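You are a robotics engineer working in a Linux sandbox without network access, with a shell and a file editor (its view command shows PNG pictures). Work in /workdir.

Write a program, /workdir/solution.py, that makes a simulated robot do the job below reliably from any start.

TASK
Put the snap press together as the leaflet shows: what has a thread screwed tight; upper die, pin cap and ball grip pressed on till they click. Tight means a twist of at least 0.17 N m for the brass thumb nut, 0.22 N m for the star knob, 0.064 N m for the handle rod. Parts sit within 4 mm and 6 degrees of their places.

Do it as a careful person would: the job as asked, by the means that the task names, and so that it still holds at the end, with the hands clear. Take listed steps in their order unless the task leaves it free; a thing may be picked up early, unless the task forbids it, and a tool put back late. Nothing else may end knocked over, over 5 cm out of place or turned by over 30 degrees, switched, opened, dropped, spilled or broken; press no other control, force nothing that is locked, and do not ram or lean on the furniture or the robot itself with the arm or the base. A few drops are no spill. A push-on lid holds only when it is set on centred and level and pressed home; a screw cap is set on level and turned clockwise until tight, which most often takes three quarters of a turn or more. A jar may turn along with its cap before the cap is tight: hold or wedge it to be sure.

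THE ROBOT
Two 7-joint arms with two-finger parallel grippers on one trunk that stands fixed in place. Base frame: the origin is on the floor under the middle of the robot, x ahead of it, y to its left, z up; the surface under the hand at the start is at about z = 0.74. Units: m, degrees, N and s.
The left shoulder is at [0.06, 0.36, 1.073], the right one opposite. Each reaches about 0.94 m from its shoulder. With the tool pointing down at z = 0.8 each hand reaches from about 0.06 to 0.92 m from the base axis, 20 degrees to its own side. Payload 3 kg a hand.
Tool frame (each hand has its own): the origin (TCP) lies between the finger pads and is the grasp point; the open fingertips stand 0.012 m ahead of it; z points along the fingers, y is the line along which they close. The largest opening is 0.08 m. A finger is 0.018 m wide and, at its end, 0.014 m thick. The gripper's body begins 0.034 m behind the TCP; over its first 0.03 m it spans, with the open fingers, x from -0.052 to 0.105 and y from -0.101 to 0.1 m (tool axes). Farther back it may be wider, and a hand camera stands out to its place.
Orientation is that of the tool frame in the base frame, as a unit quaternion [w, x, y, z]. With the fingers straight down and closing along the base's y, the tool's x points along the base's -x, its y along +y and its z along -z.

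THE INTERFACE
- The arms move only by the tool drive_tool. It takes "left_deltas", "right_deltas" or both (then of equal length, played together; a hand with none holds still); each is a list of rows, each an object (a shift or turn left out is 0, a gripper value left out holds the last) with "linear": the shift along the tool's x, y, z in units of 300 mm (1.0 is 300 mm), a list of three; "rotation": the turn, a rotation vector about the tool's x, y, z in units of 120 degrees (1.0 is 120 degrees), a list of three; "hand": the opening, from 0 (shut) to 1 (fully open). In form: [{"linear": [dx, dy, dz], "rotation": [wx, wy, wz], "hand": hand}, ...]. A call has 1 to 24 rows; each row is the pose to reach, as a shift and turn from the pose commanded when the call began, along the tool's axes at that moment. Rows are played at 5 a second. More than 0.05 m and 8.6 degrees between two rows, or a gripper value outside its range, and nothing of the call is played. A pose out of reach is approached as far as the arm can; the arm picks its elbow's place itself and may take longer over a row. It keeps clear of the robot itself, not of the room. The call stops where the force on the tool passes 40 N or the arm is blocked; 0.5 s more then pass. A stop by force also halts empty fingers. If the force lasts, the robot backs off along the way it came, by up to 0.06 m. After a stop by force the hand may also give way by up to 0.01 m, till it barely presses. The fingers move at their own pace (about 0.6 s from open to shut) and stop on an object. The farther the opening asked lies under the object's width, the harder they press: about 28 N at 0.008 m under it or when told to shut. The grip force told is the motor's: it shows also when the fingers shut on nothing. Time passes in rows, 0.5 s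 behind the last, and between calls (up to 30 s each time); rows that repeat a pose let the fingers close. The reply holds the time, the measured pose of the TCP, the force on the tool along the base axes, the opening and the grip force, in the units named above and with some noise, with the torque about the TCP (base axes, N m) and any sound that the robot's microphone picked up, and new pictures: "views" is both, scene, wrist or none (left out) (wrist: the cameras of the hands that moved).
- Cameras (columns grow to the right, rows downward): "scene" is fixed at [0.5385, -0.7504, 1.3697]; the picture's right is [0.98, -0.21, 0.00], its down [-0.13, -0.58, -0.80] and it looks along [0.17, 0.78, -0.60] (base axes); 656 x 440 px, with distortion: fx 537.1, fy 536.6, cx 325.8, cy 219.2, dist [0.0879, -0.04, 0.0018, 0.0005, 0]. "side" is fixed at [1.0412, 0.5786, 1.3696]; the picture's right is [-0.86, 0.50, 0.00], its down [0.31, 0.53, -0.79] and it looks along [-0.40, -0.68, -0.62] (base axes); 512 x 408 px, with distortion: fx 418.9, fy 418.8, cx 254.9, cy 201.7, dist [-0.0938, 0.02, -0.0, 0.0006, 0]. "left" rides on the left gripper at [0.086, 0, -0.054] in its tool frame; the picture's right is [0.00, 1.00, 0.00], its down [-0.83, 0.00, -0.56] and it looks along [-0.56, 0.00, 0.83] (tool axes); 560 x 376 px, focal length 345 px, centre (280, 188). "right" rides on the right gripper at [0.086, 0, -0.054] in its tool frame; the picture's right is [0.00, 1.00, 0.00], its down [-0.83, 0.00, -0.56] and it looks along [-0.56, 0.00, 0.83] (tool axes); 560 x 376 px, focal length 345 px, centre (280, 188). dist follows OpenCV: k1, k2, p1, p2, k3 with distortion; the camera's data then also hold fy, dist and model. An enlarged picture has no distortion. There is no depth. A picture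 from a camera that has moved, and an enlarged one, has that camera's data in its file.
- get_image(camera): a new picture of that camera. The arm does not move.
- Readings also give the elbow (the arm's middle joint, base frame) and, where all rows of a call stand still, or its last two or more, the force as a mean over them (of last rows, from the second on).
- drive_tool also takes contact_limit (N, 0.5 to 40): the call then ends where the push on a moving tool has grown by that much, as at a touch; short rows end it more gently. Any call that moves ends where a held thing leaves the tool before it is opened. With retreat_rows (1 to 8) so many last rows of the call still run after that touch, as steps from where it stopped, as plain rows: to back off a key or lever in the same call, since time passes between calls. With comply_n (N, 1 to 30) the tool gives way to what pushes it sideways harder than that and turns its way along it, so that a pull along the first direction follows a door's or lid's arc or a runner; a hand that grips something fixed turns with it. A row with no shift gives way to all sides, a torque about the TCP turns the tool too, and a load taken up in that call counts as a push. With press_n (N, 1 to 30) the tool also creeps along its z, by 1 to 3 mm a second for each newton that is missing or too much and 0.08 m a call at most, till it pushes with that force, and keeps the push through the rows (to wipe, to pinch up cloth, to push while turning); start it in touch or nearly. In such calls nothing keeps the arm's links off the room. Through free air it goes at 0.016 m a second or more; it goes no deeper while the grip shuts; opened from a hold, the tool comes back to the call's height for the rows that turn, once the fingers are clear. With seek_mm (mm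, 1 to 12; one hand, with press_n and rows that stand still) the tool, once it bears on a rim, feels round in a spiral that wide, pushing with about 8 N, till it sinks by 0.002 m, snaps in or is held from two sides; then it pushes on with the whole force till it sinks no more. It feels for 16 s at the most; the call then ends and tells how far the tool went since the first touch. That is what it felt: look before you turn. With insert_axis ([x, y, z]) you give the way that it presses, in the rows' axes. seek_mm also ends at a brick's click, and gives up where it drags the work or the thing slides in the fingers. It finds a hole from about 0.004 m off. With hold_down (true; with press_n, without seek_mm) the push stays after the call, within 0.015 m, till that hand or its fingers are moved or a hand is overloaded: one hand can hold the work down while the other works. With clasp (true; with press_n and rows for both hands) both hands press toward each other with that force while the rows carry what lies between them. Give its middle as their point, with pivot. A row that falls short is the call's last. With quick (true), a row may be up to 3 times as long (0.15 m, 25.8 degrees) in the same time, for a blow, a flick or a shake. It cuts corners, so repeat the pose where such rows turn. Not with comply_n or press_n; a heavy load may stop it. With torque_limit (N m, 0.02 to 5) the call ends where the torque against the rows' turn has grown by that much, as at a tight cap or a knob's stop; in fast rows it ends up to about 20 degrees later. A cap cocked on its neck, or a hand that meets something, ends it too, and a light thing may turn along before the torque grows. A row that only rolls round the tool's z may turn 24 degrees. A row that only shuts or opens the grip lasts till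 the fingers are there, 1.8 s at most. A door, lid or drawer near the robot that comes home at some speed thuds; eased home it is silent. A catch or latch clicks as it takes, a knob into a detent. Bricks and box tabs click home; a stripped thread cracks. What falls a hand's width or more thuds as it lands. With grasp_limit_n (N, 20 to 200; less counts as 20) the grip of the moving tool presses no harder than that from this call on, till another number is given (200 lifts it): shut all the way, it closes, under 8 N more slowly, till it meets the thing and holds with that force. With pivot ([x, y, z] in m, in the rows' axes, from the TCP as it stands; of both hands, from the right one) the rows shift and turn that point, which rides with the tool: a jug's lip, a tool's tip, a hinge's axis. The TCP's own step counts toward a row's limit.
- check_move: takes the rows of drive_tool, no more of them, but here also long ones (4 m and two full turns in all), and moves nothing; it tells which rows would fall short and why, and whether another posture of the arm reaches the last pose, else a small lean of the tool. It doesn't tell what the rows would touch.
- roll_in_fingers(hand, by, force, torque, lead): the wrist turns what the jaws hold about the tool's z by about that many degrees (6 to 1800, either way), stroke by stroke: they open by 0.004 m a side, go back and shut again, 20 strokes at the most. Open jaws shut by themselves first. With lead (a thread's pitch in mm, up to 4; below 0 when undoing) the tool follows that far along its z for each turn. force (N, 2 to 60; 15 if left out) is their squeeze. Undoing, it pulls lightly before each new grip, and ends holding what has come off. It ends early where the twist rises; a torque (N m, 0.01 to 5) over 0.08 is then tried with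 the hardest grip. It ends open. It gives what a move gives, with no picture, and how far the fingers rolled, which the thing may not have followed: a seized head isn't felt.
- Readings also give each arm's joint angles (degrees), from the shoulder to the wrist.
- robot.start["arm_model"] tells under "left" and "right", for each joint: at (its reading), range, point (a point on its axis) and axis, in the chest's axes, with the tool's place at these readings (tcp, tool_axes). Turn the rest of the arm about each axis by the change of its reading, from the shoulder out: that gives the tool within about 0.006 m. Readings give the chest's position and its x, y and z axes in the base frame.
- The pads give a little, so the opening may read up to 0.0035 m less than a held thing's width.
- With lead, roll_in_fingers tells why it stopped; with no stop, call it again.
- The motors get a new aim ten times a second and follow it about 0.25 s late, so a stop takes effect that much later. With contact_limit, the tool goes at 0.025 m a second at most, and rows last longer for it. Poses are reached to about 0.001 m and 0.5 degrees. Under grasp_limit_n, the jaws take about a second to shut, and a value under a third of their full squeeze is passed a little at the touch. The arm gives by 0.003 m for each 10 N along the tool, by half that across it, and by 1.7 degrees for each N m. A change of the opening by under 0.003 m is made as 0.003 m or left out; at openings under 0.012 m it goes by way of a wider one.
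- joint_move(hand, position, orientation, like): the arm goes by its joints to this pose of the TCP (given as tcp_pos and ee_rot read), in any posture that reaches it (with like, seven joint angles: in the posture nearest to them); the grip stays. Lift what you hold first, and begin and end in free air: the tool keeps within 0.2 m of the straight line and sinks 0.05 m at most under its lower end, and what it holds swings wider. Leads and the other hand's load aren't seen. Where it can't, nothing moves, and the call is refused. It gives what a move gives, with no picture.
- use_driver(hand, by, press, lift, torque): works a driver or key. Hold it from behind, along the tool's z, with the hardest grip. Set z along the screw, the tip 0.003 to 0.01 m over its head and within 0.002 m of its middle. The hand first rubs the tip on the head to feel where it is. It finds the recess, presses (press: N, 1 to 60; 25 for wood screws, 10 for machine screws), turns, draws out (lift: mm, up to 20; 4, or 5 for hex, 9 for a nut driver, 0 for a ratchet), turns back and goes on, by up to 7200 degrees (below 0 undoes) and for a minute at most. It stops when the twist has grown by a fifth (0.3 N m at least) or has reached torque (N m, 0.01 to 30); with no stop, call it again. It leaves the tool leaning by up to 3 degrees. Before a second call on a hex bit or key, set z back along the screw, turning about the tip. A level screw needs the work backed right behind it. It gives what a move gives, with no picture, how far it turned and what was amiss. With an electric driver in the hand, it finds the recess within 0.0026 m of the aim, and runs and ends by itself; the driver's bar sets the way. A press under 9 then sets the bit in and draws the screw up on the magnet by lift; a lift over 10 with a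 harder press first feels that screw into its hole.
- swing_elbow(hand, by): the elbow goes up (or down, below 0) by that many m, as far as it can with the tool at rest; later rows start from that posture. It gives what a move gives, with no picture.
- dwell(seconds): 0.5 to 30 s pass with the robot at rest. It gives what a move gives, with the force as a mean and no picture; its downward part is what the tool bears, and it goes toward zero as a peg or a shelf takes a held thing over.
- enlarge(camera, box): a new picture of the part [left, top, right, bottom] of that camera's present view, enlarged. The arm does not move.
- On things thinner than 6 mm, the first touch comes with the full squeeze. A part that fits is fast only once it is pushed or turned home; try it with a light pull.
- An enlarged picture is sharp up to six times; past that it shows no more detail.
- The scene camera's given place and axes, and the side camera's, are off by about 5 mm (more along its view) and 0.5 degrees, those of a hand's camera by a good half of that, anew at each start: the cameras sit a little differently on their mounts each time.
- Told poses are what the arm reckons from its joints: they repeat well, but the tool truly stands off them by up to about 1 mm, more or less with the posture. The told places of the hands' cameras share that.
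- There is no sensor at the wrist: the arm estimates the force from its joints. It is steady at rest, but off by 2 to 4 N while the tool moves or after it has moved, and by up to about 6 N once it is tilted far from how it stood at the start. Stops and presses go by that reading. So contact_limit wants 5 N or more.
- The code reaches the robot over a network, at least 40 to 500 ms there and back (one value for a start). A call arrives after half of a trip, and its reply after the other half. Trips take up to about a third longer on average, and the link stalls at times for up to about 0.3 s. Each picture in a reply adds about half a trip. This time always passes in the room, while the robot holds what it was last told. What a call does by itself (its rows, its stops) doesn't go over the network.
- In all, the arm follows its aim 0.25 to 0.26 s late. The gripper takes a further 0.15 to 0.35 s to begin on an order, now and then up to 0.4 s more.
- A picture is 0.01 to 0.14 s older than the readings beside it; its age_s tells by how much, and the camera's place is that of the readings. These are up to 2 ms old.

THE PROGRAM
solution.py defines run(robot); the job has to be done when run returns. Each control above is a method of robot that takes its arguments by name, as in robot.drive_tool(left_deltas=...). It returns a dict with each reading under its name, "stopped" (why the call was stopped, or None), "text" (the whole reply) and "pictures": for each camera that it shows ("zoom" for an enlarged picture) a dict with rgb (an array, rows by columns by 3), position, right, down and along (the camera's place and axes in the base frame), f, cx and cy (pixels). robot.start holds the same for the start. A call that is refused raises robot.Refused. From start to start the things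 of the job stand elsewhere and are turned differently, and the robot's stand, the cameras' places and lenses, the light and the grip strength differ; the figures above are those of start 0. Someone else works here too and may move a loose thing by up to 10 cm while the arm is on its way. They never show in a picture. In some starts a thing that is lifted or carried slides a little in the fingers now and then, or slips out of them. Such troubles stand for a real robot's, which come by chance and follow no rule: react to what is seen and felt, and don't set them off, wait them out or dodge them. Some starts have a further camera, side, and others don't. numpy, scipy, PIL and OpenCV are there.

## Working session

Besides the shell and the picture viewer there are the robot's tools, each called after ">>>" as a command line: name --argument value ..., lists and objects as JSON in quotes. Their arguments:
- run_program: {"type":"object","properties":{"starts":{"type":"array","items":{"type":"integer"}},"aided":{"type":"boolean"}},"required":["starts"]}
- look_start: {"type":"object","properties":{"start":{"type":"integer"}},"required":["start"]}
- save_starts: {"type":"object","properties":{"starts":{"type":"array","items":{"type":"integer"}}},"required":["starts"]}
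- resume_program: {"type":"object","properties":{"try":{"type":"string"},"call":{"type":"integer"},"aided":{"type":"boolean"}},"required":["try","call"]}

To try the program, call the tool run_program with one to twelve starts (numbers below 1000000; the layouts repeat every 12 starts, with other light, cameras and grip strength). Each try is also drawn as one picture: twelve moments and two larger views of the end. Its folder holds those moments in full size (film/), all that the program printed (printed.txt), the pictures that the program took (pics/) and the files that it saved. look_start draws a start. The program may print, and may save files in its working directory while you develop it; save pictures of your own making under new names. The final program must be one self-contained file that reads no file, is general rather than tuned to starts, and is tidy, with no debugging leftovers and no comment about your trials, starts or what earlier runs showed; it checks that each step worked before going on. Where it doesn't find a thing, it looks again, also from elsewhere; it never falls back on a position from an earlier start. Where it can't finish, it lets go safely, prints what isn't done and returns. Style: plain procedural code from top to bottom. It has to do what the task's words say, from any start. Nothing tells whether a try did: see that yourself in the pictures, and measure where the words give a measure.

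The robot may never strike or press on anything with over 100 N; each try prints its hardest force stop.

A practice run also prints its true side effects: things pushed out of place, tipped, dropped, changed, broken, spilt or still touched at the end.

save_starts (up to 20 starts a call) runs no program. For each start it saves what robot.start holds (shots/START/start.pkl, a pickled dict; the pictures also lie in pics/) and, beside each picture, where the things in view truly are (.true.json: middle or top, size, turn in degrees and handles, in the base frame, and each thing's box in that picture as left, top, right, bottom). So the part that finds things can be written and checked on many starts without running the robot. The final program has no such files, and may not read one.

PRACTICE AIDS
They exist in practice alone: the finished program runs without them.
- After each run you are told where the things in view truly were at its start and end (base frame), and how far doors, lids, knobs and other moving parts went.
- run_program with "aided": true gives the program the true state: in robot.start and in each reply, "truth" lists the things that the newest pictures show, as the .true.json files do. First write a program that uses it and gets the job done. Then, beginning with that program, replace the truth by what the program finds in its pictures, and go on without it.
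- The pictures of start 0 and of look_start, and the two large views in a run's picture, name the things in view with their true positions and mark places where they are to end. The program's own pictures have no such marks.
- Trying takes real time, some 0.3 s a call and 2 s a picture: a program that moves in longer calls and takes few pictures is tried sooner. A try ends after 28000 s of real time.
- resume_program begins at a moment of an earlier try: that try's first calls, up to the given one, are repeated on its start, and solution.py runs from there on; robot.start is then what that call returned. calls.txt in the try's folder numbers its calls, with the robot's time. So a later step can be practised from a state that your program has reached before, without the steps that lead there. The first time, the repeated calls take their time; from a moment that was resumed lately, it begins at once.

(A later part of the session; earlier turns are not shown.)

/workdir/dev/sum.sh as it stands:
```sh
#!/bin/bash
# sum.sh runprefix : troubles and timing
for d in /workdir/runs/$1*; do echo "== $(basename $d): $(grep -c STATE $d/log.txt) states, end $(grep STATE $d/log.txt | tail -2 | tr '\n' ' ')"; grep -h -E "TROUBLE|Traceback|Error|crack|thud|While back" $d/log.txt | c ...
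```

>>> run_program --starts '[146,136,147,153]'

```text
start 146: the program ran to its end; ended at 1718 s after 982 calls; force stops 1, the hardest at 40 N; side effects: none; picture: runs/038_start146/film.png
truly, at the start (base frame, m): press base middle [0.742, 0.014, 0.818], turned -75.0 degrees; die holder middle [0.717, -0.163, 0.75], turned -62.0 degrees; cupped lower die middle [0.861, -0.202, 0.767], turned -111.0 degrees; cloth fence middle [0.568, -0.131, 0.745], turned -84.0 degrees; square spacer middle [0.805, 0.157, 0.757], turned -120.0 degrees; press head middle [0.636, 0.172, 0.787], turned -74.0 degrees; clamp collar middle [0.91, 0.154, 0.744], turned -123.0 degrees; return spring middle [0.821, 0.271, 0.752], turned -113.0 degrees; press ram middle [0.874, 0.28, 0.78], turned -57.0 degrees; lever block middle [0.6, 0.265, 0.758], turned -99.0 degrees; pivot pin middle [0.829, -0.286, 0.772], turned -111.0 degrees; brass thumb nut middle [0.635, -0.164, 0.747], turned -70.0 degrees; brass thumb nut middle [0.634, -0.215, 0.747], turned -104.0 degrees; star knob middle [0.836, 0.218, 0.75], turned -71.0 degrees; brass upper die middle [0.845, -0.244, 0.769], turned -111.0 degrees; pin cap middle [0.699, -0.337, 0.747], turned -57.0 degrees
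truly, at the end (base frame, m): press base middle [0.742, 0.014, 0.818], turned -75.0 degrees; die holder middle [0.699, 0.003, 0.771], turned -51.0 degrees; cupped lower die middle [0.699, 0.004, 0.783], turned -85.0 degrees; cloth fence middle [0.729, 0.011, 0.765], turned -75.0 degrees; square spacer middle [0.791, 0.027, 0.822], turned -74.0 degrees; press head middle [0.745, 0.014, 0.887], turned -75.0 degrees; clamp collar middle [0.791, 0.026, 0.879], turned 179.0 degrees; return spring middle [0.7, 0.002, 0.887], turned -83.0 degrees; press ram middle [0.699, 0.002, 0.869], turned 20.0 degrees; lever block middle [0.715, 0.006, 0.928], turned -74.0 degrees; pivot pin middle [0.736, 0.012, 0.921], turned 15.0 degrees; brass thumb nut middle [0.716, 0.061, 0.777], turned 19.0 degrees; brass thumb nut middle [0.743, -0.04, 0.777], turned -75.0 degrees; star knob middle [0.791, 0.027, 0.893], turned 110.0 degrees; brass upper die middle [0.699, 0.002, 0.826], turned -37.0 degrees; pin cap middle [0.743, -0.013, 0.921], turned -168.0 degrees
The snap press is put together.

start 136: the program ran to its end; ended at 1737 s after 974 calls; force stops 0; side effects: none; picture: runs/038_start136/film.png
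truly, at the start (base frame, m): press base middle [0.73, -0.012, 0.818], turned -78.0 degrees; die holder middle [0.749, -0.168, 0.75], turned -61.0 degrees; cupped lower die middle [0.83, -0.189, 0.767], turned -92.0 degrees; cloth fence middle [0.581, -0.272, 0.745], turned -94.0 degrees; square spacer middle [0.872, 0.101, 0.757], turned -79.0 degrees; press head middle [0.644, 0.165, 0.787], turned -68.0 degrees; clamp collar middle [0.88, 0.175, 0.744], turned -107.0 degrees; return spring middle [0.811, 0.183, 0.752], turned -109.0 degrees; press ram middle [0.688, 0.323, 0.78], turned -117.0 degrees; lever block middle [0.651, 0.246, 0.758], turned -112.0 degrees; pivot pin middle [0.827, -0.279, 0.772], turned -92.0 degrees; brass thumb nut middle [0.565, -0.067, 0.747], turned -99.0 degrees; brass thumb nut middle [0.646, -0.151, 0.747], turned -125.0 degrees; star knob middle [0.879, 0.278, 0.75], turned -95.0 degrees; brass upper die middle [0.828, -0.234, 0.769], turned -92.0 degrees; pin cap middle [0.702, -0.289, 0.747], turned -90.0 degrees
truly, at the end (base frame, m): press base middle [0.73, -0.011, 0.818], turned -78.0 degrees; die holder middle [0.687, -0.021, 0.771], turned -53.0 degrees; cupped lower die middle [0.687, -0.021, 0.783], turned -82.0 degrees; cloth fence middle [0.717, -0.014, 0.765], turned -78.0 degrees; square spacer middle [0.779, -0.001, 0.822], turned -168.0 degrees; press head middle [0.733, -0.011, 0.887], turned -78.0 degrees; clamp collar middle [0.78, -0.001, 0.879], turned -80.0 degrees; return spring middle [0.686, -0.021, 0.887], turned -52.0 degrees; press ram middle [0.686, -0.021, 0.869], turned 95.0 degrees; lever block middle [0.702, -0.017, 0.928], turned -78.0 degrees; pivot pin middle [0.724, -0.012, 0.921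], turned -168.0 degrees; brass thumb nut middle [0.728, -0.065, 0.777], turned -93.0 degrees; brass thumb nut middle [0.706, 0.037, 0.777], turned -42.0 degrees; star knob middle [0.779, -0.001, 0.893], turned 164.0 degrees; brass upper die middle [0.686, -0.021, 0.826], turned -33.0 degrees; pin cap middle [0.729, -0.037, 0.921], turned -168.0 degrees
Not fitted: holder, fence, spacer.

start 147: the program ran to its end; ended at 2419 s after 1434 calls; force stops 0; side effects: none; picture: runs/038_start147/film.png
truly, at the start (base frame, m): press base middle [0.742, 0.099, 0.818], turned -91.0 degrees; die holder middle [0.867, -0.023, 0.75], turned -98.0 degrees; cupped lower die middle [0.805, -0.115, 0.767], turned -76.0 degrees; cloth fence middle [0.594, -0.087, 0.745], turned -96.0 degrees; square spacer middle [0.923, 0.209, 0.757], turned -76.0 degrees; press head middle [0.668, 0.244, 0.787], turned -88.0 degrees; clamp collar middle [0.93, 0.336, 0.744], turned -62.0 degrees; return spring middle [0.804, 0.308, 0.752], turned -122.0 degrees; press ram middle [0.685, 0.348, 0.78], turned -88.0 degrees; lever block middle [0.62, 0.348, 0.758], turned -99.0 degrees; pivot pin middle [0.827, -0.202, 0.772], turned -76.0 degrees; brass thumb nut middle [0.776, -0.022, 0.747], turned -91.0 degrees; brass thumb nut middle [0.717, -0.18, 0.747], turned -98.0 degrees; star knob middle [0.767, 0.413, 0.75], turned -122.0 degrees; brass upper die middle [0.816, -0.159, 0.769], turned -76.0 degrees; pin cap middle [0.548, -0.114, 0.747], turned -88.0 degrees
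truly, at the end (base frame, m): press base middle [0.742, 0.099, 0.818], turned -91.0 degrees; die holder middle [0.698, 0.1, 0.771], turned -49.0 degrees; cupped lower die middle [0.698, 0.1, 0.783], turned -76.0 degrees; cloth fence middle [0.729, 0.1, 0.765], turned -91.0 degrees; square spacer middle [0.792, 0.098, 0.822], turned 179.0 degrees; press head middle [0.745, 0.099, 0.887], turned -91.0 degrees; clamp collar middle [0.792, 0.098, 0.879], turned -78.0 degrees; return spring middle [0.698, 0.1, 0.887], turned -92.0 degrees; press ram middle [0.698, 0.1, 0.869], turned 56.0 degrees; lever block middle [0.714, 0.099, 0.928], turned -91.0 degrees; pivot pin middle [0.736, 0.099, 0.921], turned 179.0 degrees; brass thumb nut middle [0.73, 0.151, 0.777], turned -14.0 degrees; brass thumb nut middle [0.728, 0.048, 0.777], turned -85.0 degrees; star knob middle [0.792, 0.098, 0.893], turned 157.0 degrees; brass upper die middle [0.698, 0.1, 0.826], turned -47.0 degrees; pin cap middle [0.736, 0.073, 0.921], turned 179.0 degrees
Not fitted: ball.

start 153: the program ran to its end; ended at 1783 s after 1054 calls; force stops 0; side effects: none; picture: runs/038_start153/film.png
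truly, at the start (base frame, m): press base middle [0.806, 0.129, 0.818], turned -89.0 degrees; die holder middle [0.791, -0.085, 0.75], turned -70.0 degrees; cupped lower die middle [0.86, -0.102, 0.767], turned -92.0 degrees; cloth fence middle [0.593, -0.167, 0.745], turned -105.0 degrees; square spacer middle [0.854, 0.245, 0.757], turned -87.0 degrees; press head middle [0.625, 0.177, 0.787], turned -80.0 degrees; clamp collar middle [0.932, 0.232, 0.744], turned -111.0 degrees; return spring middle [0.842, 0.302, 0.752], turned -120.0 degrees; press ram middle [0.661, 0.323, 0.78], turned -122.0 degrees; lever block middle [0.634, 0.249, 0.758], turned -63.0 degrees; pivot pin middle [0.857, -0.192, 0.772], turned -92.0 degrees; brass thumb nut middle [0.68, -0.033, 0.747], turned -72.0 degrees; brass thumb nut middle [0.711, -0.175, 0.747], turned -85.0 degrees; star knob middle [0.694, 0.443, 0.75], turned -73.0 degrees; brass upper die middle [0.859, -0.147, 0.769], turned -92.0 degrees; pin cap middle [0.766, -0.197, 0.747], turned -110.0 degrees
truly, at the end (base frame, m): press base middle [0.805, 0.129, 0.818], turned -89.0 degrees; die holder middle [0.761, 0.129, 0.771], turned 1.0 degrees; cupped lower die middle [0.761, 0.129, 0.783], turned -74.0 degrees; cloth fence middle [0.792, 0.129, 0.765], turned -89.0 degrees; square spacer middle [0.855, 0.13, 0.822], turned 1.0 degrees; press head middle [0.808, 0.13, 0.887], turned -89.0 degrees; clamp collar middle [0.855, 0.13, 0.879], turned -43.0 degrees; return spring middle [0.76, 0.129, 0.887], turned -90.0 degrees; press ram middle [0.76, 0.129, 0.869], turned 168.0 degrees; lever block middle [0.777, 0.13, 0.928], turned -89.0 degrees; pivot pin middle [0.799, 0.13, 0.921], turned 1.0 degrees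; brass thumb nut middle [0.791, 0.181, 0.777], turned -2.0 degrees; brass thumb nut middle [0.793, 0.077, 0.777], turned -19.0 degrees; star knob middle [0.855, 0.13, 0.893], turned -121.0 degrees; brass upper die middle [0.76, 0.129, 0.826], turned -14.0 degrees; pin cap middle [0.799, 0.104, 0.921], turned -179.0 degrees
The snap press is put together.
```

```bash
cd /workdir; dev/sum.sh 038 30; cat src/g_look.py
```

```text
== 038_start136: 18 states, end 865|1519 STATE ball 974|1737 STATE end 
254|500 TROUBLE the head does not go in
278|542 TROUBLE the head does not go in
344|644 TROUBLE the collar does not show in its place
933|1583 TROUBLE the holder is out of reach
937|1595 TROUBLE the holder is out of reach
941|1612 TROUBLE the holder is out of reach
945|1628 TROUBLE the holder is out of reach
949|1644 TROUBLE the holder is out of reach
953|1661 TROUBLE the holder is out of reach
957|1678 TROUBLE the holder is out of reach
961|1695 TROUBLE the holder is out of reach
965|1712 TROUBLE the holder is out of reach
== 038_start146: 18 states, end 951|1698 STATE ball 982|1718 STATE end 
262|523 TROUBLE the head does not go in
285|564 TROUBLE the head does not go in
327|637 TROUBLE the left hand was stopped on its way in
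413|802 TROUBLE there is no way to carry the collar
444|850 TROUBLE the knob is not where it was
== 038_start147: 17 states, end 890|1578 STATE rod 1434|2419 STATE end 
734|1302 TROUBLE the pin does not show in its place
750|1329 TROUBLE the cap is not where it was
893|1588 TROUBLE the left hand has no clear way
906|1615 TROUBLE the ball slipped out of the fingers
974|1719 TROUBLE the ball does not go in
992|1743 TROUBLE the ball does not go in
1010|1766 TROUBLE the ball does not go in
1034|1806 TROUBLE the ball does not show in the hand
1072|1853 TROUBLE the ball does not show in the hand
1091|1880 TROUBLE the ball does not go in
1123|1924 TROUBLE the ball does not show in the hand
1175|1979 TROUBLE the ball slipped out of the fingers
1216|2046 TROUBLE the ball does not go in
1251|2107 TROUBLE the ball does not go in
1269|2131 TROUBLE the ball does not go in
1289|2158 TROUBLE the ball does not go in
1325|2218 TROUBLE the ball does not go in
1350|2265 TROUBLE the ball does not go in
1357|2283 TROUBLE the ball slipped out of the fingers
1418|2382 TROUBLE the ball does not go in
== 038_start153: 18 states, end 1024|1764 STATE ball 1054|1783 STATE end 
67|119 TROUBLE the fence slipped out of the fingers
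387|734 TROUBLE the collar does not show in its place


# ---------------------------------------------------------------- looking

def bounds(name, pose, margin):
    shape = SHAPES[name]
    return apply(pose, box(*np.c_[shape.low - margin, shape.high + margin]))


def aligned(name, seat, pose):
    """Of the seat's turns that suit the part, the one nearest to the pose."""
    spin = yaw_of(inv(seat) @ pose)
    return seat @ turn(z=spin - (wrap(spin, KEYED[name]) if name in KEYED else 0))


def short_of_seat(name):
    """How far a part that is lined up with its seat stands out of it; infinite if it is elsewhere."""
    if name not in SEATS or name not in POSES or SEATS[name][0] not in FITTED:
        return np.inf
    local = inv(aligned(name, seat_of(name, proud=False)[0], POSES[name])) @ POSES[name]
    return local[2, 3] if norm(local[:2, 3]) < 3 and norm(rotvec(local)) < 5 else np.inf


def first_look():
    views = [view_of(hand, JOB.robot.start["pictures"][hand]) for hand in HANDS]
    for left, right in ((690, 320, 18), (640, -20, 10)), ((640, 110, 10), (680, -230, 18)):
        move_both({hand: [shift(x, y, JOB.table + 330) @ turn(y=lean) @ DOWN]
                   for hand, (x, y, lean) in zip(HANDS, (left, right))}, rest=1)
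        views += [photograph(hand) for hand in HANDS]
    for hand in HANDS:
        calibrate(hand, views)
    detect(["base"], views)
    if POSES:
        match_cameras(views)
    POSES.clear()
    detect(list(SHAPES), views)
    LOST.update(set(SHAPES) - set(POSES) - set(RACKED))


def look_at_grip(hand, views=None):
    """Measures how the part sits in the hand; it may have slid downward between the pads."""
    arm = ARMS[hand]
    name, pivot = arm.holds, PAD_MIDDLE * Z
    views = views or [photograph(hand, bounds(name, arm.pose @ arm.grip, 6))]
    sights = sights_of(name, views, arm.pose)
    for _, _, _, others in sights:
        others += fingers(arm.pose, arm.width - 1)      # keeps the pads' edges from being taken for the part's
    starts = [arm.grip @ turn(z=spin) for spin in ((0, 15, 30, 45) if name == "knob" else (0,))]
    long = SHAPES[name].radius > 28
    spread = [0.7, 0.2, 0.6 if long else 0.08, 0.2, 2, 0.2]     # a small part's distance does not show
    axes = swing(Z, unit(pivot - CAMERA[:3, 3]))[:3, :3]
    grip, seen = max((fit(sights, start, spread, axes, pivot) for start in starts), key=lambda found: found[1])
    note("grip", seen, six(grip @ inv(arm.grip)))
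    slides = [(4 * unit(down * (1, 0, 1)), [0.4, 0.2, 3, 0.2, 2, 0.2]) for down in arm.downs + [-arm.pose[2, :3]]]
    if long and seen < 0.6:
        slides += [(np.array([x, 0, z]), [3.5, 0.2, 3.5, 0.2, 5, 0.2]) for x in range(-16, 17, 8) for z in (2, 10, 18)]
    unmoved = placed(grip, arm.grip[:3, 3]) if name == "knob" else arm.grip
    for slide, spread in slides:
        slid, fits = fit(sights, shift(*slide) @ unmoved, spread, swing(Z, unit(slide))[:3, :3], pivot)
        note("grip slid", fits, six(slid @ inv(arm.grip)))
        if fits > seen + 0.06:
            grip, seen = slid, fits
    if seen < 0.3:
        raise Trouble(f"the {name} does not show in the hand")
    arm.grip, arm.downs = grip, [-arm.pose[2, :3]]
    return views


def carried_by(name):
    """The fitted part and all that it carries."""
    return [name] + [part for child in FITTED[1:] if SEATS[child][0] == name for part in carried_by(child)]


def carriers_of(name):
    """What carries the part, from the base on."""
    return [] if name == "base" else carriers_of(SEATS[name][0]) + [SEATS[name][0]]


def look_at_press(hand, spot, name):
    """Updates the press's pose from pictures that show the spot and the part; gives the pictures."""
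    arm = ARMS[hand]
    near = np.vstack([spot + box((-16, 16), (-16, 16), (-12, 5)),
                      bounds(name, arm.pose @ arm.grip if arm.holds else POSES[name], 3)])
    views = [photograph(hand), photograph(hand, near)]
    for carrier in carriers_of(name):
        parts = carried_by(carrier)
        spread = [2, 2, 1, 0.1, 0.1, 0.6] if carrier == "base" else [0.7, 0.7, 0.3, 0, 0, 0.5]
        members = [(SHAPES[part], POSES[part]) for part in parts]
        change, seen = fit([(view, np.eye(4), members, bodies(*parts)) for view in views], np.eye(4), spread, pivot=spot)
        note("press", carrier, seen, apply(change, spot) - spot, rotvec(change))
        if seen > 0.33:
            level = shift(*apply(change, spot)) @ turn(z=yaw_of(change)) @ shift(*-spot)
            POSES.update({part: level @ POSES[part] for part in parts})
        elif carrier == "base":
            raise lost("base", "is not where it was")
    return views


def along_seat(name):
    """Poses of the part on its way into its seat."""
    seat, depth = aligned(name, seat_of(name, proud=False)[0], POSES[name]), SEATS[name][2]
    return [seat @ shift(z=height) for height in np.arange(0, depth + 1, max(3, depth / 12))]


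def check_seated(hand, name):
    views = look_at_press(hand, apply(POSES[name], SHAPES[name].middle), name)
    spread = [0.5, 0.5, 0.8, 0.5, 0.5, 15 if name == "knob" else 2 * (name in KEYED)]
    fits = [fit(sights_of(name, views), pose, spread, pose[:3, :3]) for pose in along_seat(name)]
    POSES[name], seen = max(fits, key=lambda found: found[1] + 0.06 * (found is fits[0]))
    note("SEATED", name, [f[1] for f in fits], six(inv(along_seat(name)[0]) @ POSES[name]))
    if seen < 0.33 or short_of_seat(name) > 2.5:
        raise lost(name, "does not show in its place")


def view_from_new_side(spot, distance, earlier, frame=None):
    """Takes an empty hand to where its camera faces the spot from another side than before; gives the view."""
    options = []
    for hand, yaw, pitch, more in itertools.product(HANDS, range(-150, 181, 30), (-15, 5, 25), (0, 70, 140)):
        camera = turn(z=yaw) @ turn(y=pitch) @ DOWN @ CAMERA
        tool = placed(camera, spot - (distance + more) * camera[:3, 2]) @ inv(CAMERA)
        alike = sum(60 * ramp(angle_between(camera[:3, 2], view.told[:3, 2]), 45, 0) for view in earlier)
        trip = norm(tool[:3, 3] - ARMS[hand].aim[:3, 3]) / 30 + 15 * any(view.hand != hand for view in earlier)
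        if not ARMS[hand].holds:
            options.append((strain(hand, tool) + alike + trip + more / 5, (hand, tool)))

    def extra_cost(option):
        hand, tool = option
        if min(room(hand_at(tool, 80), bodies(), 35), elbow_room(hand, tool, bodies())) < 35:
            return np.inf
        screens = [(shape, pose) for shape, pose in bodies() if norm(apply(pose, shape.middle) - spot) > 15]
        return 10 * hidden(spot + circle(15, 4, 6), apply(tool, CAMERA[:3, 3]), screens).sum()

    _, choice = cheapest(options, extra_cost)
    if choice is None:
        return []
    park(OTHER[choice[0]])
    travel(*choice, opening=80)
    return [photograph(choice[0], frame)]


def two_views(spot, distance, frame=None):
    views = view_from_new_side(spot, distance, [], frame)
    return views + view_from_new_side(spot, distance, views, frame)


def examine(name, guesses, loose):
    """Looks closely from two sides at where a thing may be; gives its pose, or None if it is not there."""
    frame, least = np.vstack([bounds(name, pose, 10) for pose in guesses]), 0.36 if name in FAINT else 0.45
    sights = sights_of(name, two_views(frame.mean(0), 170 + 1.6 * SHAPES[name].radius, frame))
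    if not sights:
        return None

    def view_by_view(found):
        """Rates a pose anew, leaving each view its own small error."""
        shares = [fit([sight], found[0], [0.6, 0.6, 0.6, 0, 0, 0])[1] for sight in sights]
        return found[0], np.mean([share for share in shares if share] or 0)

    rating = functools.partial(evidence, sights)
    fits = [fit(sights, pose, [3, 3, 1.5, 0, 0, 12 * (period_of(name, pose) > 1)]) for pose in guesses]
    fits = sorted(map(view_by_view, sorted(fits, key=rating)[-6:]), key=rating)[-4:]
    askew = view_by_view(max((fit(sights, pose, [3, 3, 4, 8, 8, 8]) for pose, _ in fits), key=rating))
    pose, seen = fits[-1]
    if loose and name in SEATS and max(seen, askew[1]) < least + 0.1:
        askew = view_by_view(tumble(name, sights, [pose for pose, _ in fits]))
    note("examine", name, [(f[1], round(rating(f)), f[0][:3, 2]) for f in [fits[-1], askew]], pose[:3, 3])
    if askew[1] > max(seen + 0.1, 0.5):
        return levelled(name, askew[0])
    if loose and abs(grounded(name, pose) - pose).max() < 3:
        pose = grounded(name, pose)
    return levelled(name, pose) if seen > least else None


def search_round(name, spot):
    """Looks for a thing, lying any way up, round a spot on the table; gives its pose or None."""
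    views = two_views(spot, 350)
    for view in views:
        view.tones = tone_maps(view)
        view.tones["ground"] = np.maximum(view.tones["ground"], view.tones["green"] * (name not in LARGE))
        view.free = uncovered(view, view.blockers + bodies(*riders(name), *["base", "rack"] * (name not in LARGE)))
    claims = [claim for rest in rests(name) for claim in candidates(name, rest, views)] if views else []
    claims.sort(key=lambda claim: -claim[0])
    tried = []
    for merit, _, pose in claims:
        middle = apply(pose, SHAPES[name].middle)
        note("claim", name, merit, middle, pose[:3, 2])
        if merit > 0.25 and len(tried) < 3 and all(norm(middle - other) > 15 for other in tried):
            tried.append(middle)
            guesses = [grounded(name, shift(*middle) @ turn(z=yaw) @ rest) for rest in rests(name)
                       for yaw in range(0, period_of(name, rest), 30) if name not in LARGE]
            pose = examine(name, guesses + [pose, pose @ turn(z=180)], loose=True)
            if pose is not None and has_its_tone(name, pose, views):
                return pose
    if views and name in SEATS:
        guesses = [pose for _, _, pose in claims[:4]] + [shift(*spot) @ placed(POSES.get(name, np.eye(4)), 0)]
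        pose, seen = tumble(name, sights_of(name, views), guesses)
        note("tumbled", name, seen, pose[:3, 3], pose[:3, 2])
        if seen > 0.4 and has_its_tone(name, pose, views):
            return examine(name, [pose], loose=True)
    return None


def look_for(name):
    """Finds a thing that is not where it was: in its seat or its hole, round its last place, then all over the table."""
    last = POSES[name][:3, 3] if name in POSES else np.array([700, 0, JOB.table])
    places = [[POSES["rack"] @ RACKED[name]]] if name in RACKED and "rack" in POSES else []
    if name in POSES and name in SEATS and SEATS[name][0] in FITTED:
        places.append(along_seat(name))
    if name in JOB.in_rack:
        JOB.in_rack.remove(name)
    spots = sorted(itertools.product((620, 840), (-420, -150, 150, 420)), key=lambda spot: norm(spot - last[:2]))
    looks = itertools.chain(
        (examine(name, poses, loose=False) for poses in places if min(norm(pose[:3, 3] - last) for pose in poses) < 35),
        (search_round(name, np.array([x, y, JOB.table])) for x, y in [last[:2]] + spots))
    for pose in looks:
        if pose is not None:
            return pose
    raise Trouble(f"the {name} cannot be found")


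def find_lost(wanted):
    for name in wanted:
        if name in LOST:
            set_pose(name, look_for(name))
            LOST.remove(name)


def inspect_press():
    """Looks the press over from several sides; what does not show in its place no longer counts as fitted."""
    doubtful, views = FITTED[1:], []
    for _ in range(3):
        for view in view_from_new_side(apply(POSES["base"], 130 * Z), 330, views) if doubtful else []:
            views.append(view)
            set_pose("base", fit(sights_of("base", [view]), POSES["base"], [2, 2, 1, 0, 0, 0.5])[0])
            for name in list(doubtful):
                sights = sights_of(name, [photograph(view.hand, bounds(name, POSES[name], 8))])
                seen = fit(sights, POSES[name], [0.8, 0.8, 0.8, 0.5, 0.5, 20 * (name == "knob")])[1]
                note("INSPECT", name, seen)
                if seen > (0.4 if name in FAINT else 0.5):
                    doubtful.remove(name)
    FITTED[:] = [name for name in FITTED if name not in doubtful]
    LOST.update(doubtful)
```

View /workdir/runs/038_start147/film.png

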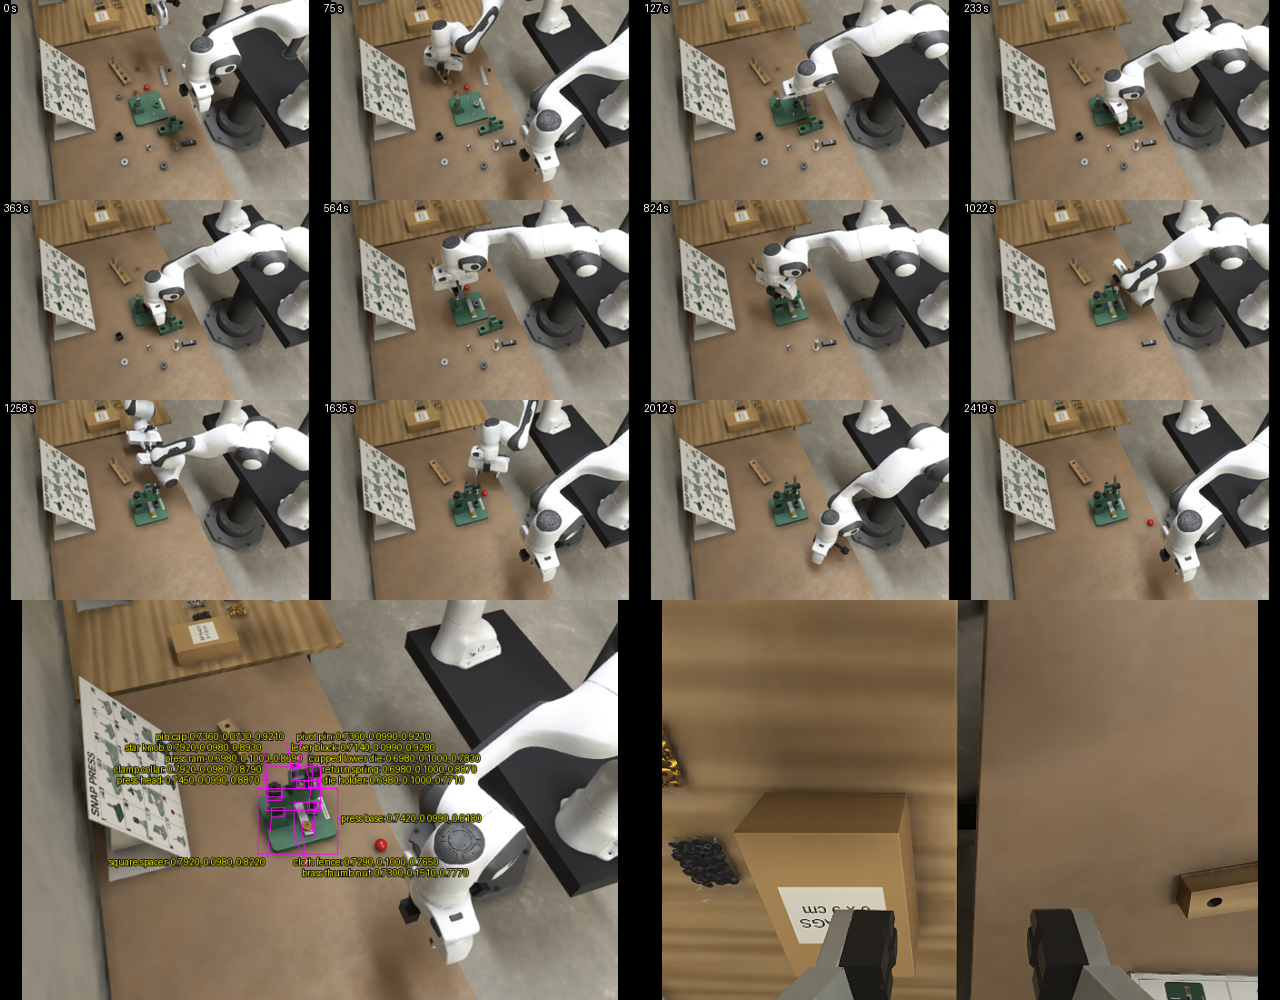

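```bash
cd /workdir; cat dev/log.sh; dev/log.sh 038_start147 888 1080 | cut -c1-260 | head -120
```

```text
#!/bin/bash
# log.sh run [from call] [to call] [extra grep -v pattern]
awk -F'|' -v a=${2:-0} -v b=${3:-99999} '!($1+0>0) || ($1+0>=a && $1+0<=b)' /workdir/runs/$1*/log.txt | sed -E 's/stops so far: [0-9]+, the hardest at [0-9]+ N( \| )?//' | grep -v -E -e claim -e ' pic ' -e 'in reach' -e '~~' -e ' elbow ' -e PRINT -e 'grip slid' -e '> joint_move' -e '\} $' -e "${4:-zzzz}" | sed 's/; the commanded pose.*//; s/the force on the tool changed by as much as was asked/touch/' | cut -c1-230
890|1578 press base 0.59 [ 0.32  1.45 -0.13] [-0.11  0.15 -0.88]
890|1578 press head 0.56 [-0.13 -0.05 -0.08] [-0.    0.    0.16]
890|1578 press lever 0.75 [ 0.17 -0.19  0.4 ] [ 0.   -0.    0.52]
890|1578 SEATED rod (0.75 0.74 0.50 0.49 0.46) [ 0.44  0.31 -0.99 -0.24  0.31  0.  ]
890|1578 STATE rod
890|1578 PLAN ball 14.65 ([709.97 -33.91] (left 7 32 True))
893|1588 TROUBLE the left hand has no clear way
895|1594 PLAN ball 14.84 ([709.97 -33.91] (right -7 32 True))
900|1602 take ball 0.84 [709.34 -34.24 739.66   0.     0.     0.  ] [-0.63 -0.33 -0.34  0.    0.    0.  ]
901|1603 close_in 30 [0.32 0.1  0.8 ] [ 0.19 -0.08 -0.07] [-1.1 -0.2 -0.1]
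902|1605 close_in 0 [-0.08 -0.2  -0.1 ] [ 0.19 -0.08 -0.07] [-0.2 -0.2 -0.1]
903|1606 gripped 30.90 32 [-0.2 -0.2 -0.1]
904|1608 seating ball [ 0.09  0.08 -0.99] [-0.72 -0.69 -0.12]
906|1615   > drive_tool {} stopped in row 24 (right hand): the held thing left the tool
906|1615 TROUBLE the ball slipped out of the fingers
925|1641 examine ball ((0.82 190 [-0.89 -0.46  0.  ]) (0.81 180 [-1.    0.04  0.02])) [641.17  42.47 752.95]
925|1641 tone ball 1.91
925|1641 PLAN ball 40.80 ([641.17  42.47] (left -40 32 True))
938|1666 take ball 0.65 [ 641.01   46.88  754.42  108.05   32.82 -108.05] [-0.16  4.42 -1.45 -4.07  5.7   4.07]
939|1667 close_in 30 [-0.31  0.44  0.57] [ 0.03  0.2  -0.13] [-1.4 -0.2 -1.3]
940|1669 close_in 0 [-0.11 -1.26  4.47] [-0.41 -0.47 -0.16] [-3.5  1.2  8.1]
941|1670 gripped 30.90 32 [-2.1 -1.   6.1]
942|1672 seating ball [ 0.44 -0.46 -0.77] [-0.53  0.55 -0.64]
963|1702 press base 0.51 [-0.12  1.23 -0.12] [ 0.03 -0.15 -0.6 ]
963|1702 press head 0.46 [ 0.27 -0.12 -0.01] [ 0.   -0.   -0.61]
963|1702 press lever 0.52 [-0.27  0.22 -0.04] [ 0.   -0.    0.14]
963|1702 press rod 0.52 [-0.16  0.14 -0.01] [ 0. -0. -0.]
963|1702 grip 0.28 [-0.77  0.08 -0.71 -0.01  4.94  0.01]
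964|1705 close_in 19.40 [ 0.15 -0.08 -0.06] [0.13 0.11 0.04] [ 0.3  1.  -0.6]
965|1706 close_in 14.40 [ 0.25 -0.18  0.64] [ 0.07 -0.14 -0.07] [-0.2  1.3  1.3]
966|1707   > drive_tool {'contact_limit': 7} stopped in row 5 (left hand): touch
966|1707 slide [-0.15  0.22 14.74] [-0.3  1.9 -0.2]
968|1710   > drive_tool {'contact_limit': 7} stopped in row 5 (left hand): touch
968|1710 slide [ 1.25 -0.88 14.54] [-1.   1.5  0.5]
970|1713   > drive_tool {'contact_limit': 7} stopped in row 5 (left hand): touch
970|1713 slide [-0.65  1.52 14.74] [-0.5  1.6  1.3]
972|1716   > drive_tool {'contact_limit': 7} stopped in row 5 (left hand): touch
972|1716 slide [ 1.25  0.62 14.44] [-1.4  2.1 -0.2]
974|1719   > drive_tool {'contact_limit': 7} stopped in row 5 (left hand): touch
974|1719 slide [-0.35 -0.98 14.54] [-0.5  3.2  0.2]
974|1719 TROUBLE the ball does not go in
977|1722 PLAN ball 9.00 ((left None 31.60 True))
977|1722 seating ball [ 0.15 -0.66 -0.74] [-0.16  0.72 -0.67]
981|1726 press base 0.59 [-0.59  0.27  0.16] [-0.1  -0.27  0.32]
981|1726 press head 0.53 [ 0.2  -0.14  0.01] [-0.   -0.   -0.78]
981|1726 press lever 0.58 [-0.09  0.22 -0.01] [-0.   -0.   -0.22]
981|1726 press rod 0.56 [-0.06  0.27  0.03] [ 0.   -0.    0.03]
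981|1726 grip 0.49 [-0.33  0.07 -0.7   0.01 -2.24 -0.02]
982|1728 close_in 19.40 [0.63 0.01 0.2 ] [-0.12 -0.1  -0.03] [-1.2  0.7 -0.4]
983|1730 close_in 14.40 [ 0.53 -0.19  1.1 ] [-0.27 -0.12 -0.04] [-0.8  1.   2.1]
984|1731   > drive_tool {'contact_limit': 7} stopped in row 5 (left hand): touch
984|1731 slide [ 0.43  0.11 15.4 ] [-1.   1.6  0.9]
986|1734   > drive_tool {'contact_limit': 7} stopped in row 5 (left hand): touch
986|1734 slide [ 0.13 -0.89 14.5 ] [-0.8  1.2 -1. ]
988|1737   > drive_tool {'contact_limit': 7} stopped in row 5 (left hand): touch
988|1737 slide [ 0.03  1.51 14.2 ] [-1.   1.6 -0.6]
990|1740   > drive_tool {'contact_limit': 7} stopped in row 5 (left hand): touch
990|1740 slide [ 1.03  0.01 14.3 ] [-0.3  2.  -0.9]
992|1743   > drive_tool {'contact_limit': 7} stopped in row 5 (left hand): touch
992|1743 slide [-1.07 -0.29 14.3 ] [-0.8  2.6 -0.7]
992|1743 TROUBLE the ball does not go in
995|1746 PLAN ball 9.50 ((left None 31.30 True))
995|1746 seating ball [-0.2  -0.61 -0.76] [ 0.24  0.73 -0.64]
999|1750 press base 0.61 [-0.38  0.07 -0.2 ] [-0.14 -0.07  0.53]
999|1750 press head 0.60 [ 0.03 -0.24 -0.04] [-0.   -0.    0.05]
999|1750 press lever 0.61 [-0.03  0.03 -0.  ] [-0.   -0.    0.21]
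999|1750 press rod 0.58 [0.05 0.13 0.02] [-0.   -0.    0.01]
999|1750 grip 0.52 [-0.56 -0.11 -0.55  0.01  3.35 -0.  ]
1000|1752 close_in 19.40 [ 0.48 -0.79  0.6 ] [ 0.11  0.26 -0.13] [-1.1  0.1 -1.1]
1001|1753 close_in 14.40 [ 0.08 -0.19  0.6 ] [ 0.08  0.11 -0.07] [-0.4 -0.1  0.1]
1002|1755   > drive_tool {'contact_limit': 7} stopped in row 5 (left hand): touch
1002|1755 slide [ 0.18  0.01 15.  ] [ 0.1  0.4 -1.2]
1004|1758   > drive_tool {'contact_limit': 7} stopped in row 5 (left hand): touch
1004|1758 slide [-0.02 -0.29 14.9 ] [ 0.2  0.2 -0.6]
1006|1761   > drive_tool {'contact_limit': 7} stopped in row 5 (left hand): touch
1006|1761 slide [ 0.78  2.11 14.6 ] [ 0.2 -0.3 -0.7]
1008|1764   > drive_tool {'contact_limit': 7} stopped in row 5 (left hand): touch
1008|1764 slide [ 1.38  0.61 14.9 ] [-0.7 -0.1 -1.7]
1010|1766   > drive_tool {'contact_limit': 7} stopped in row 5 (left hand): touch
1010|1766 slide [-0.02  1.51 14.9 ] [-0.7  0.6 -1.8]
1010|1766 TROUBLE the ball does not go in
1013|1769 PLAN ball 307.29 ((left None 31.30 False) (right 0 32 False) (left 0 32 True))
1013|1769 meet at [640.   0. 860.] [ 0.37 -0.93 -0.04] [ 0.37  0.93 -0.04]
1034|1806 grip 0.26 [-0.1  -0.22 -0.    0.01  1.49  0.02]
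1034|1806 TROUBLE the ball does not show in the hand
1037|1809 PLAN ball 10.54 ((left None 31.30 True))
1037|1809 seating ball [ 0.68  0.09 -0.73] [-0.72 -0.1  -0.69]
1072|1853 press base 0.63 [ 1.    0.29 -0.09] [-0.04 -0.34  1.64]
1072|1853 press head 0.60 [0.48 0.02 0.2 ] [0. 0. 0.]
1072|1853 press lever 0.64 [-0.38 -0.03 -0.24] [-0.   -0.   -0.68]
1072|1853 press rod 0.66 [-0.02 -0.01  0.  ] [-0.   -0.    0.06]
1072|1853 grip 0.28 [ 0.07 -0.15  0.15  0.03  0.56 -0.  ]
1072|1853 TROUBLE the ball does not show in the hand
1075|1858 PLAN ball 17.77 ((left None 31.30 True))
1075|1858 seating ball [ 0.54  0.43 -0.73] [-0.57 -0.45 -0.69]
1079|1862 press base 0.53 [0.65 1.   0.22] [ 0.05 -0.2  -0.97]
1079|1862 press head 0.56 [-0.   -0.09  0.01] [-0.   -0.    0.67]
1079|1862 press lever 0.54 [-0.15 -0.12  0.01] [-0.  -0.  -0.2]
1079|1862 press rod 0.54 [-0.48 -0.38  0.01] [-0.   -0.    0.02]
1079|1862 grip 0.33 [-0.06  0.04 -0.05  0.01  0.26 -0.02]
1080|1865 close_in 19.40 [ 0.25 -0.44 -0.03] [0.14 0.05 0.  ] [-0.3 -0.1 -1.3]
```

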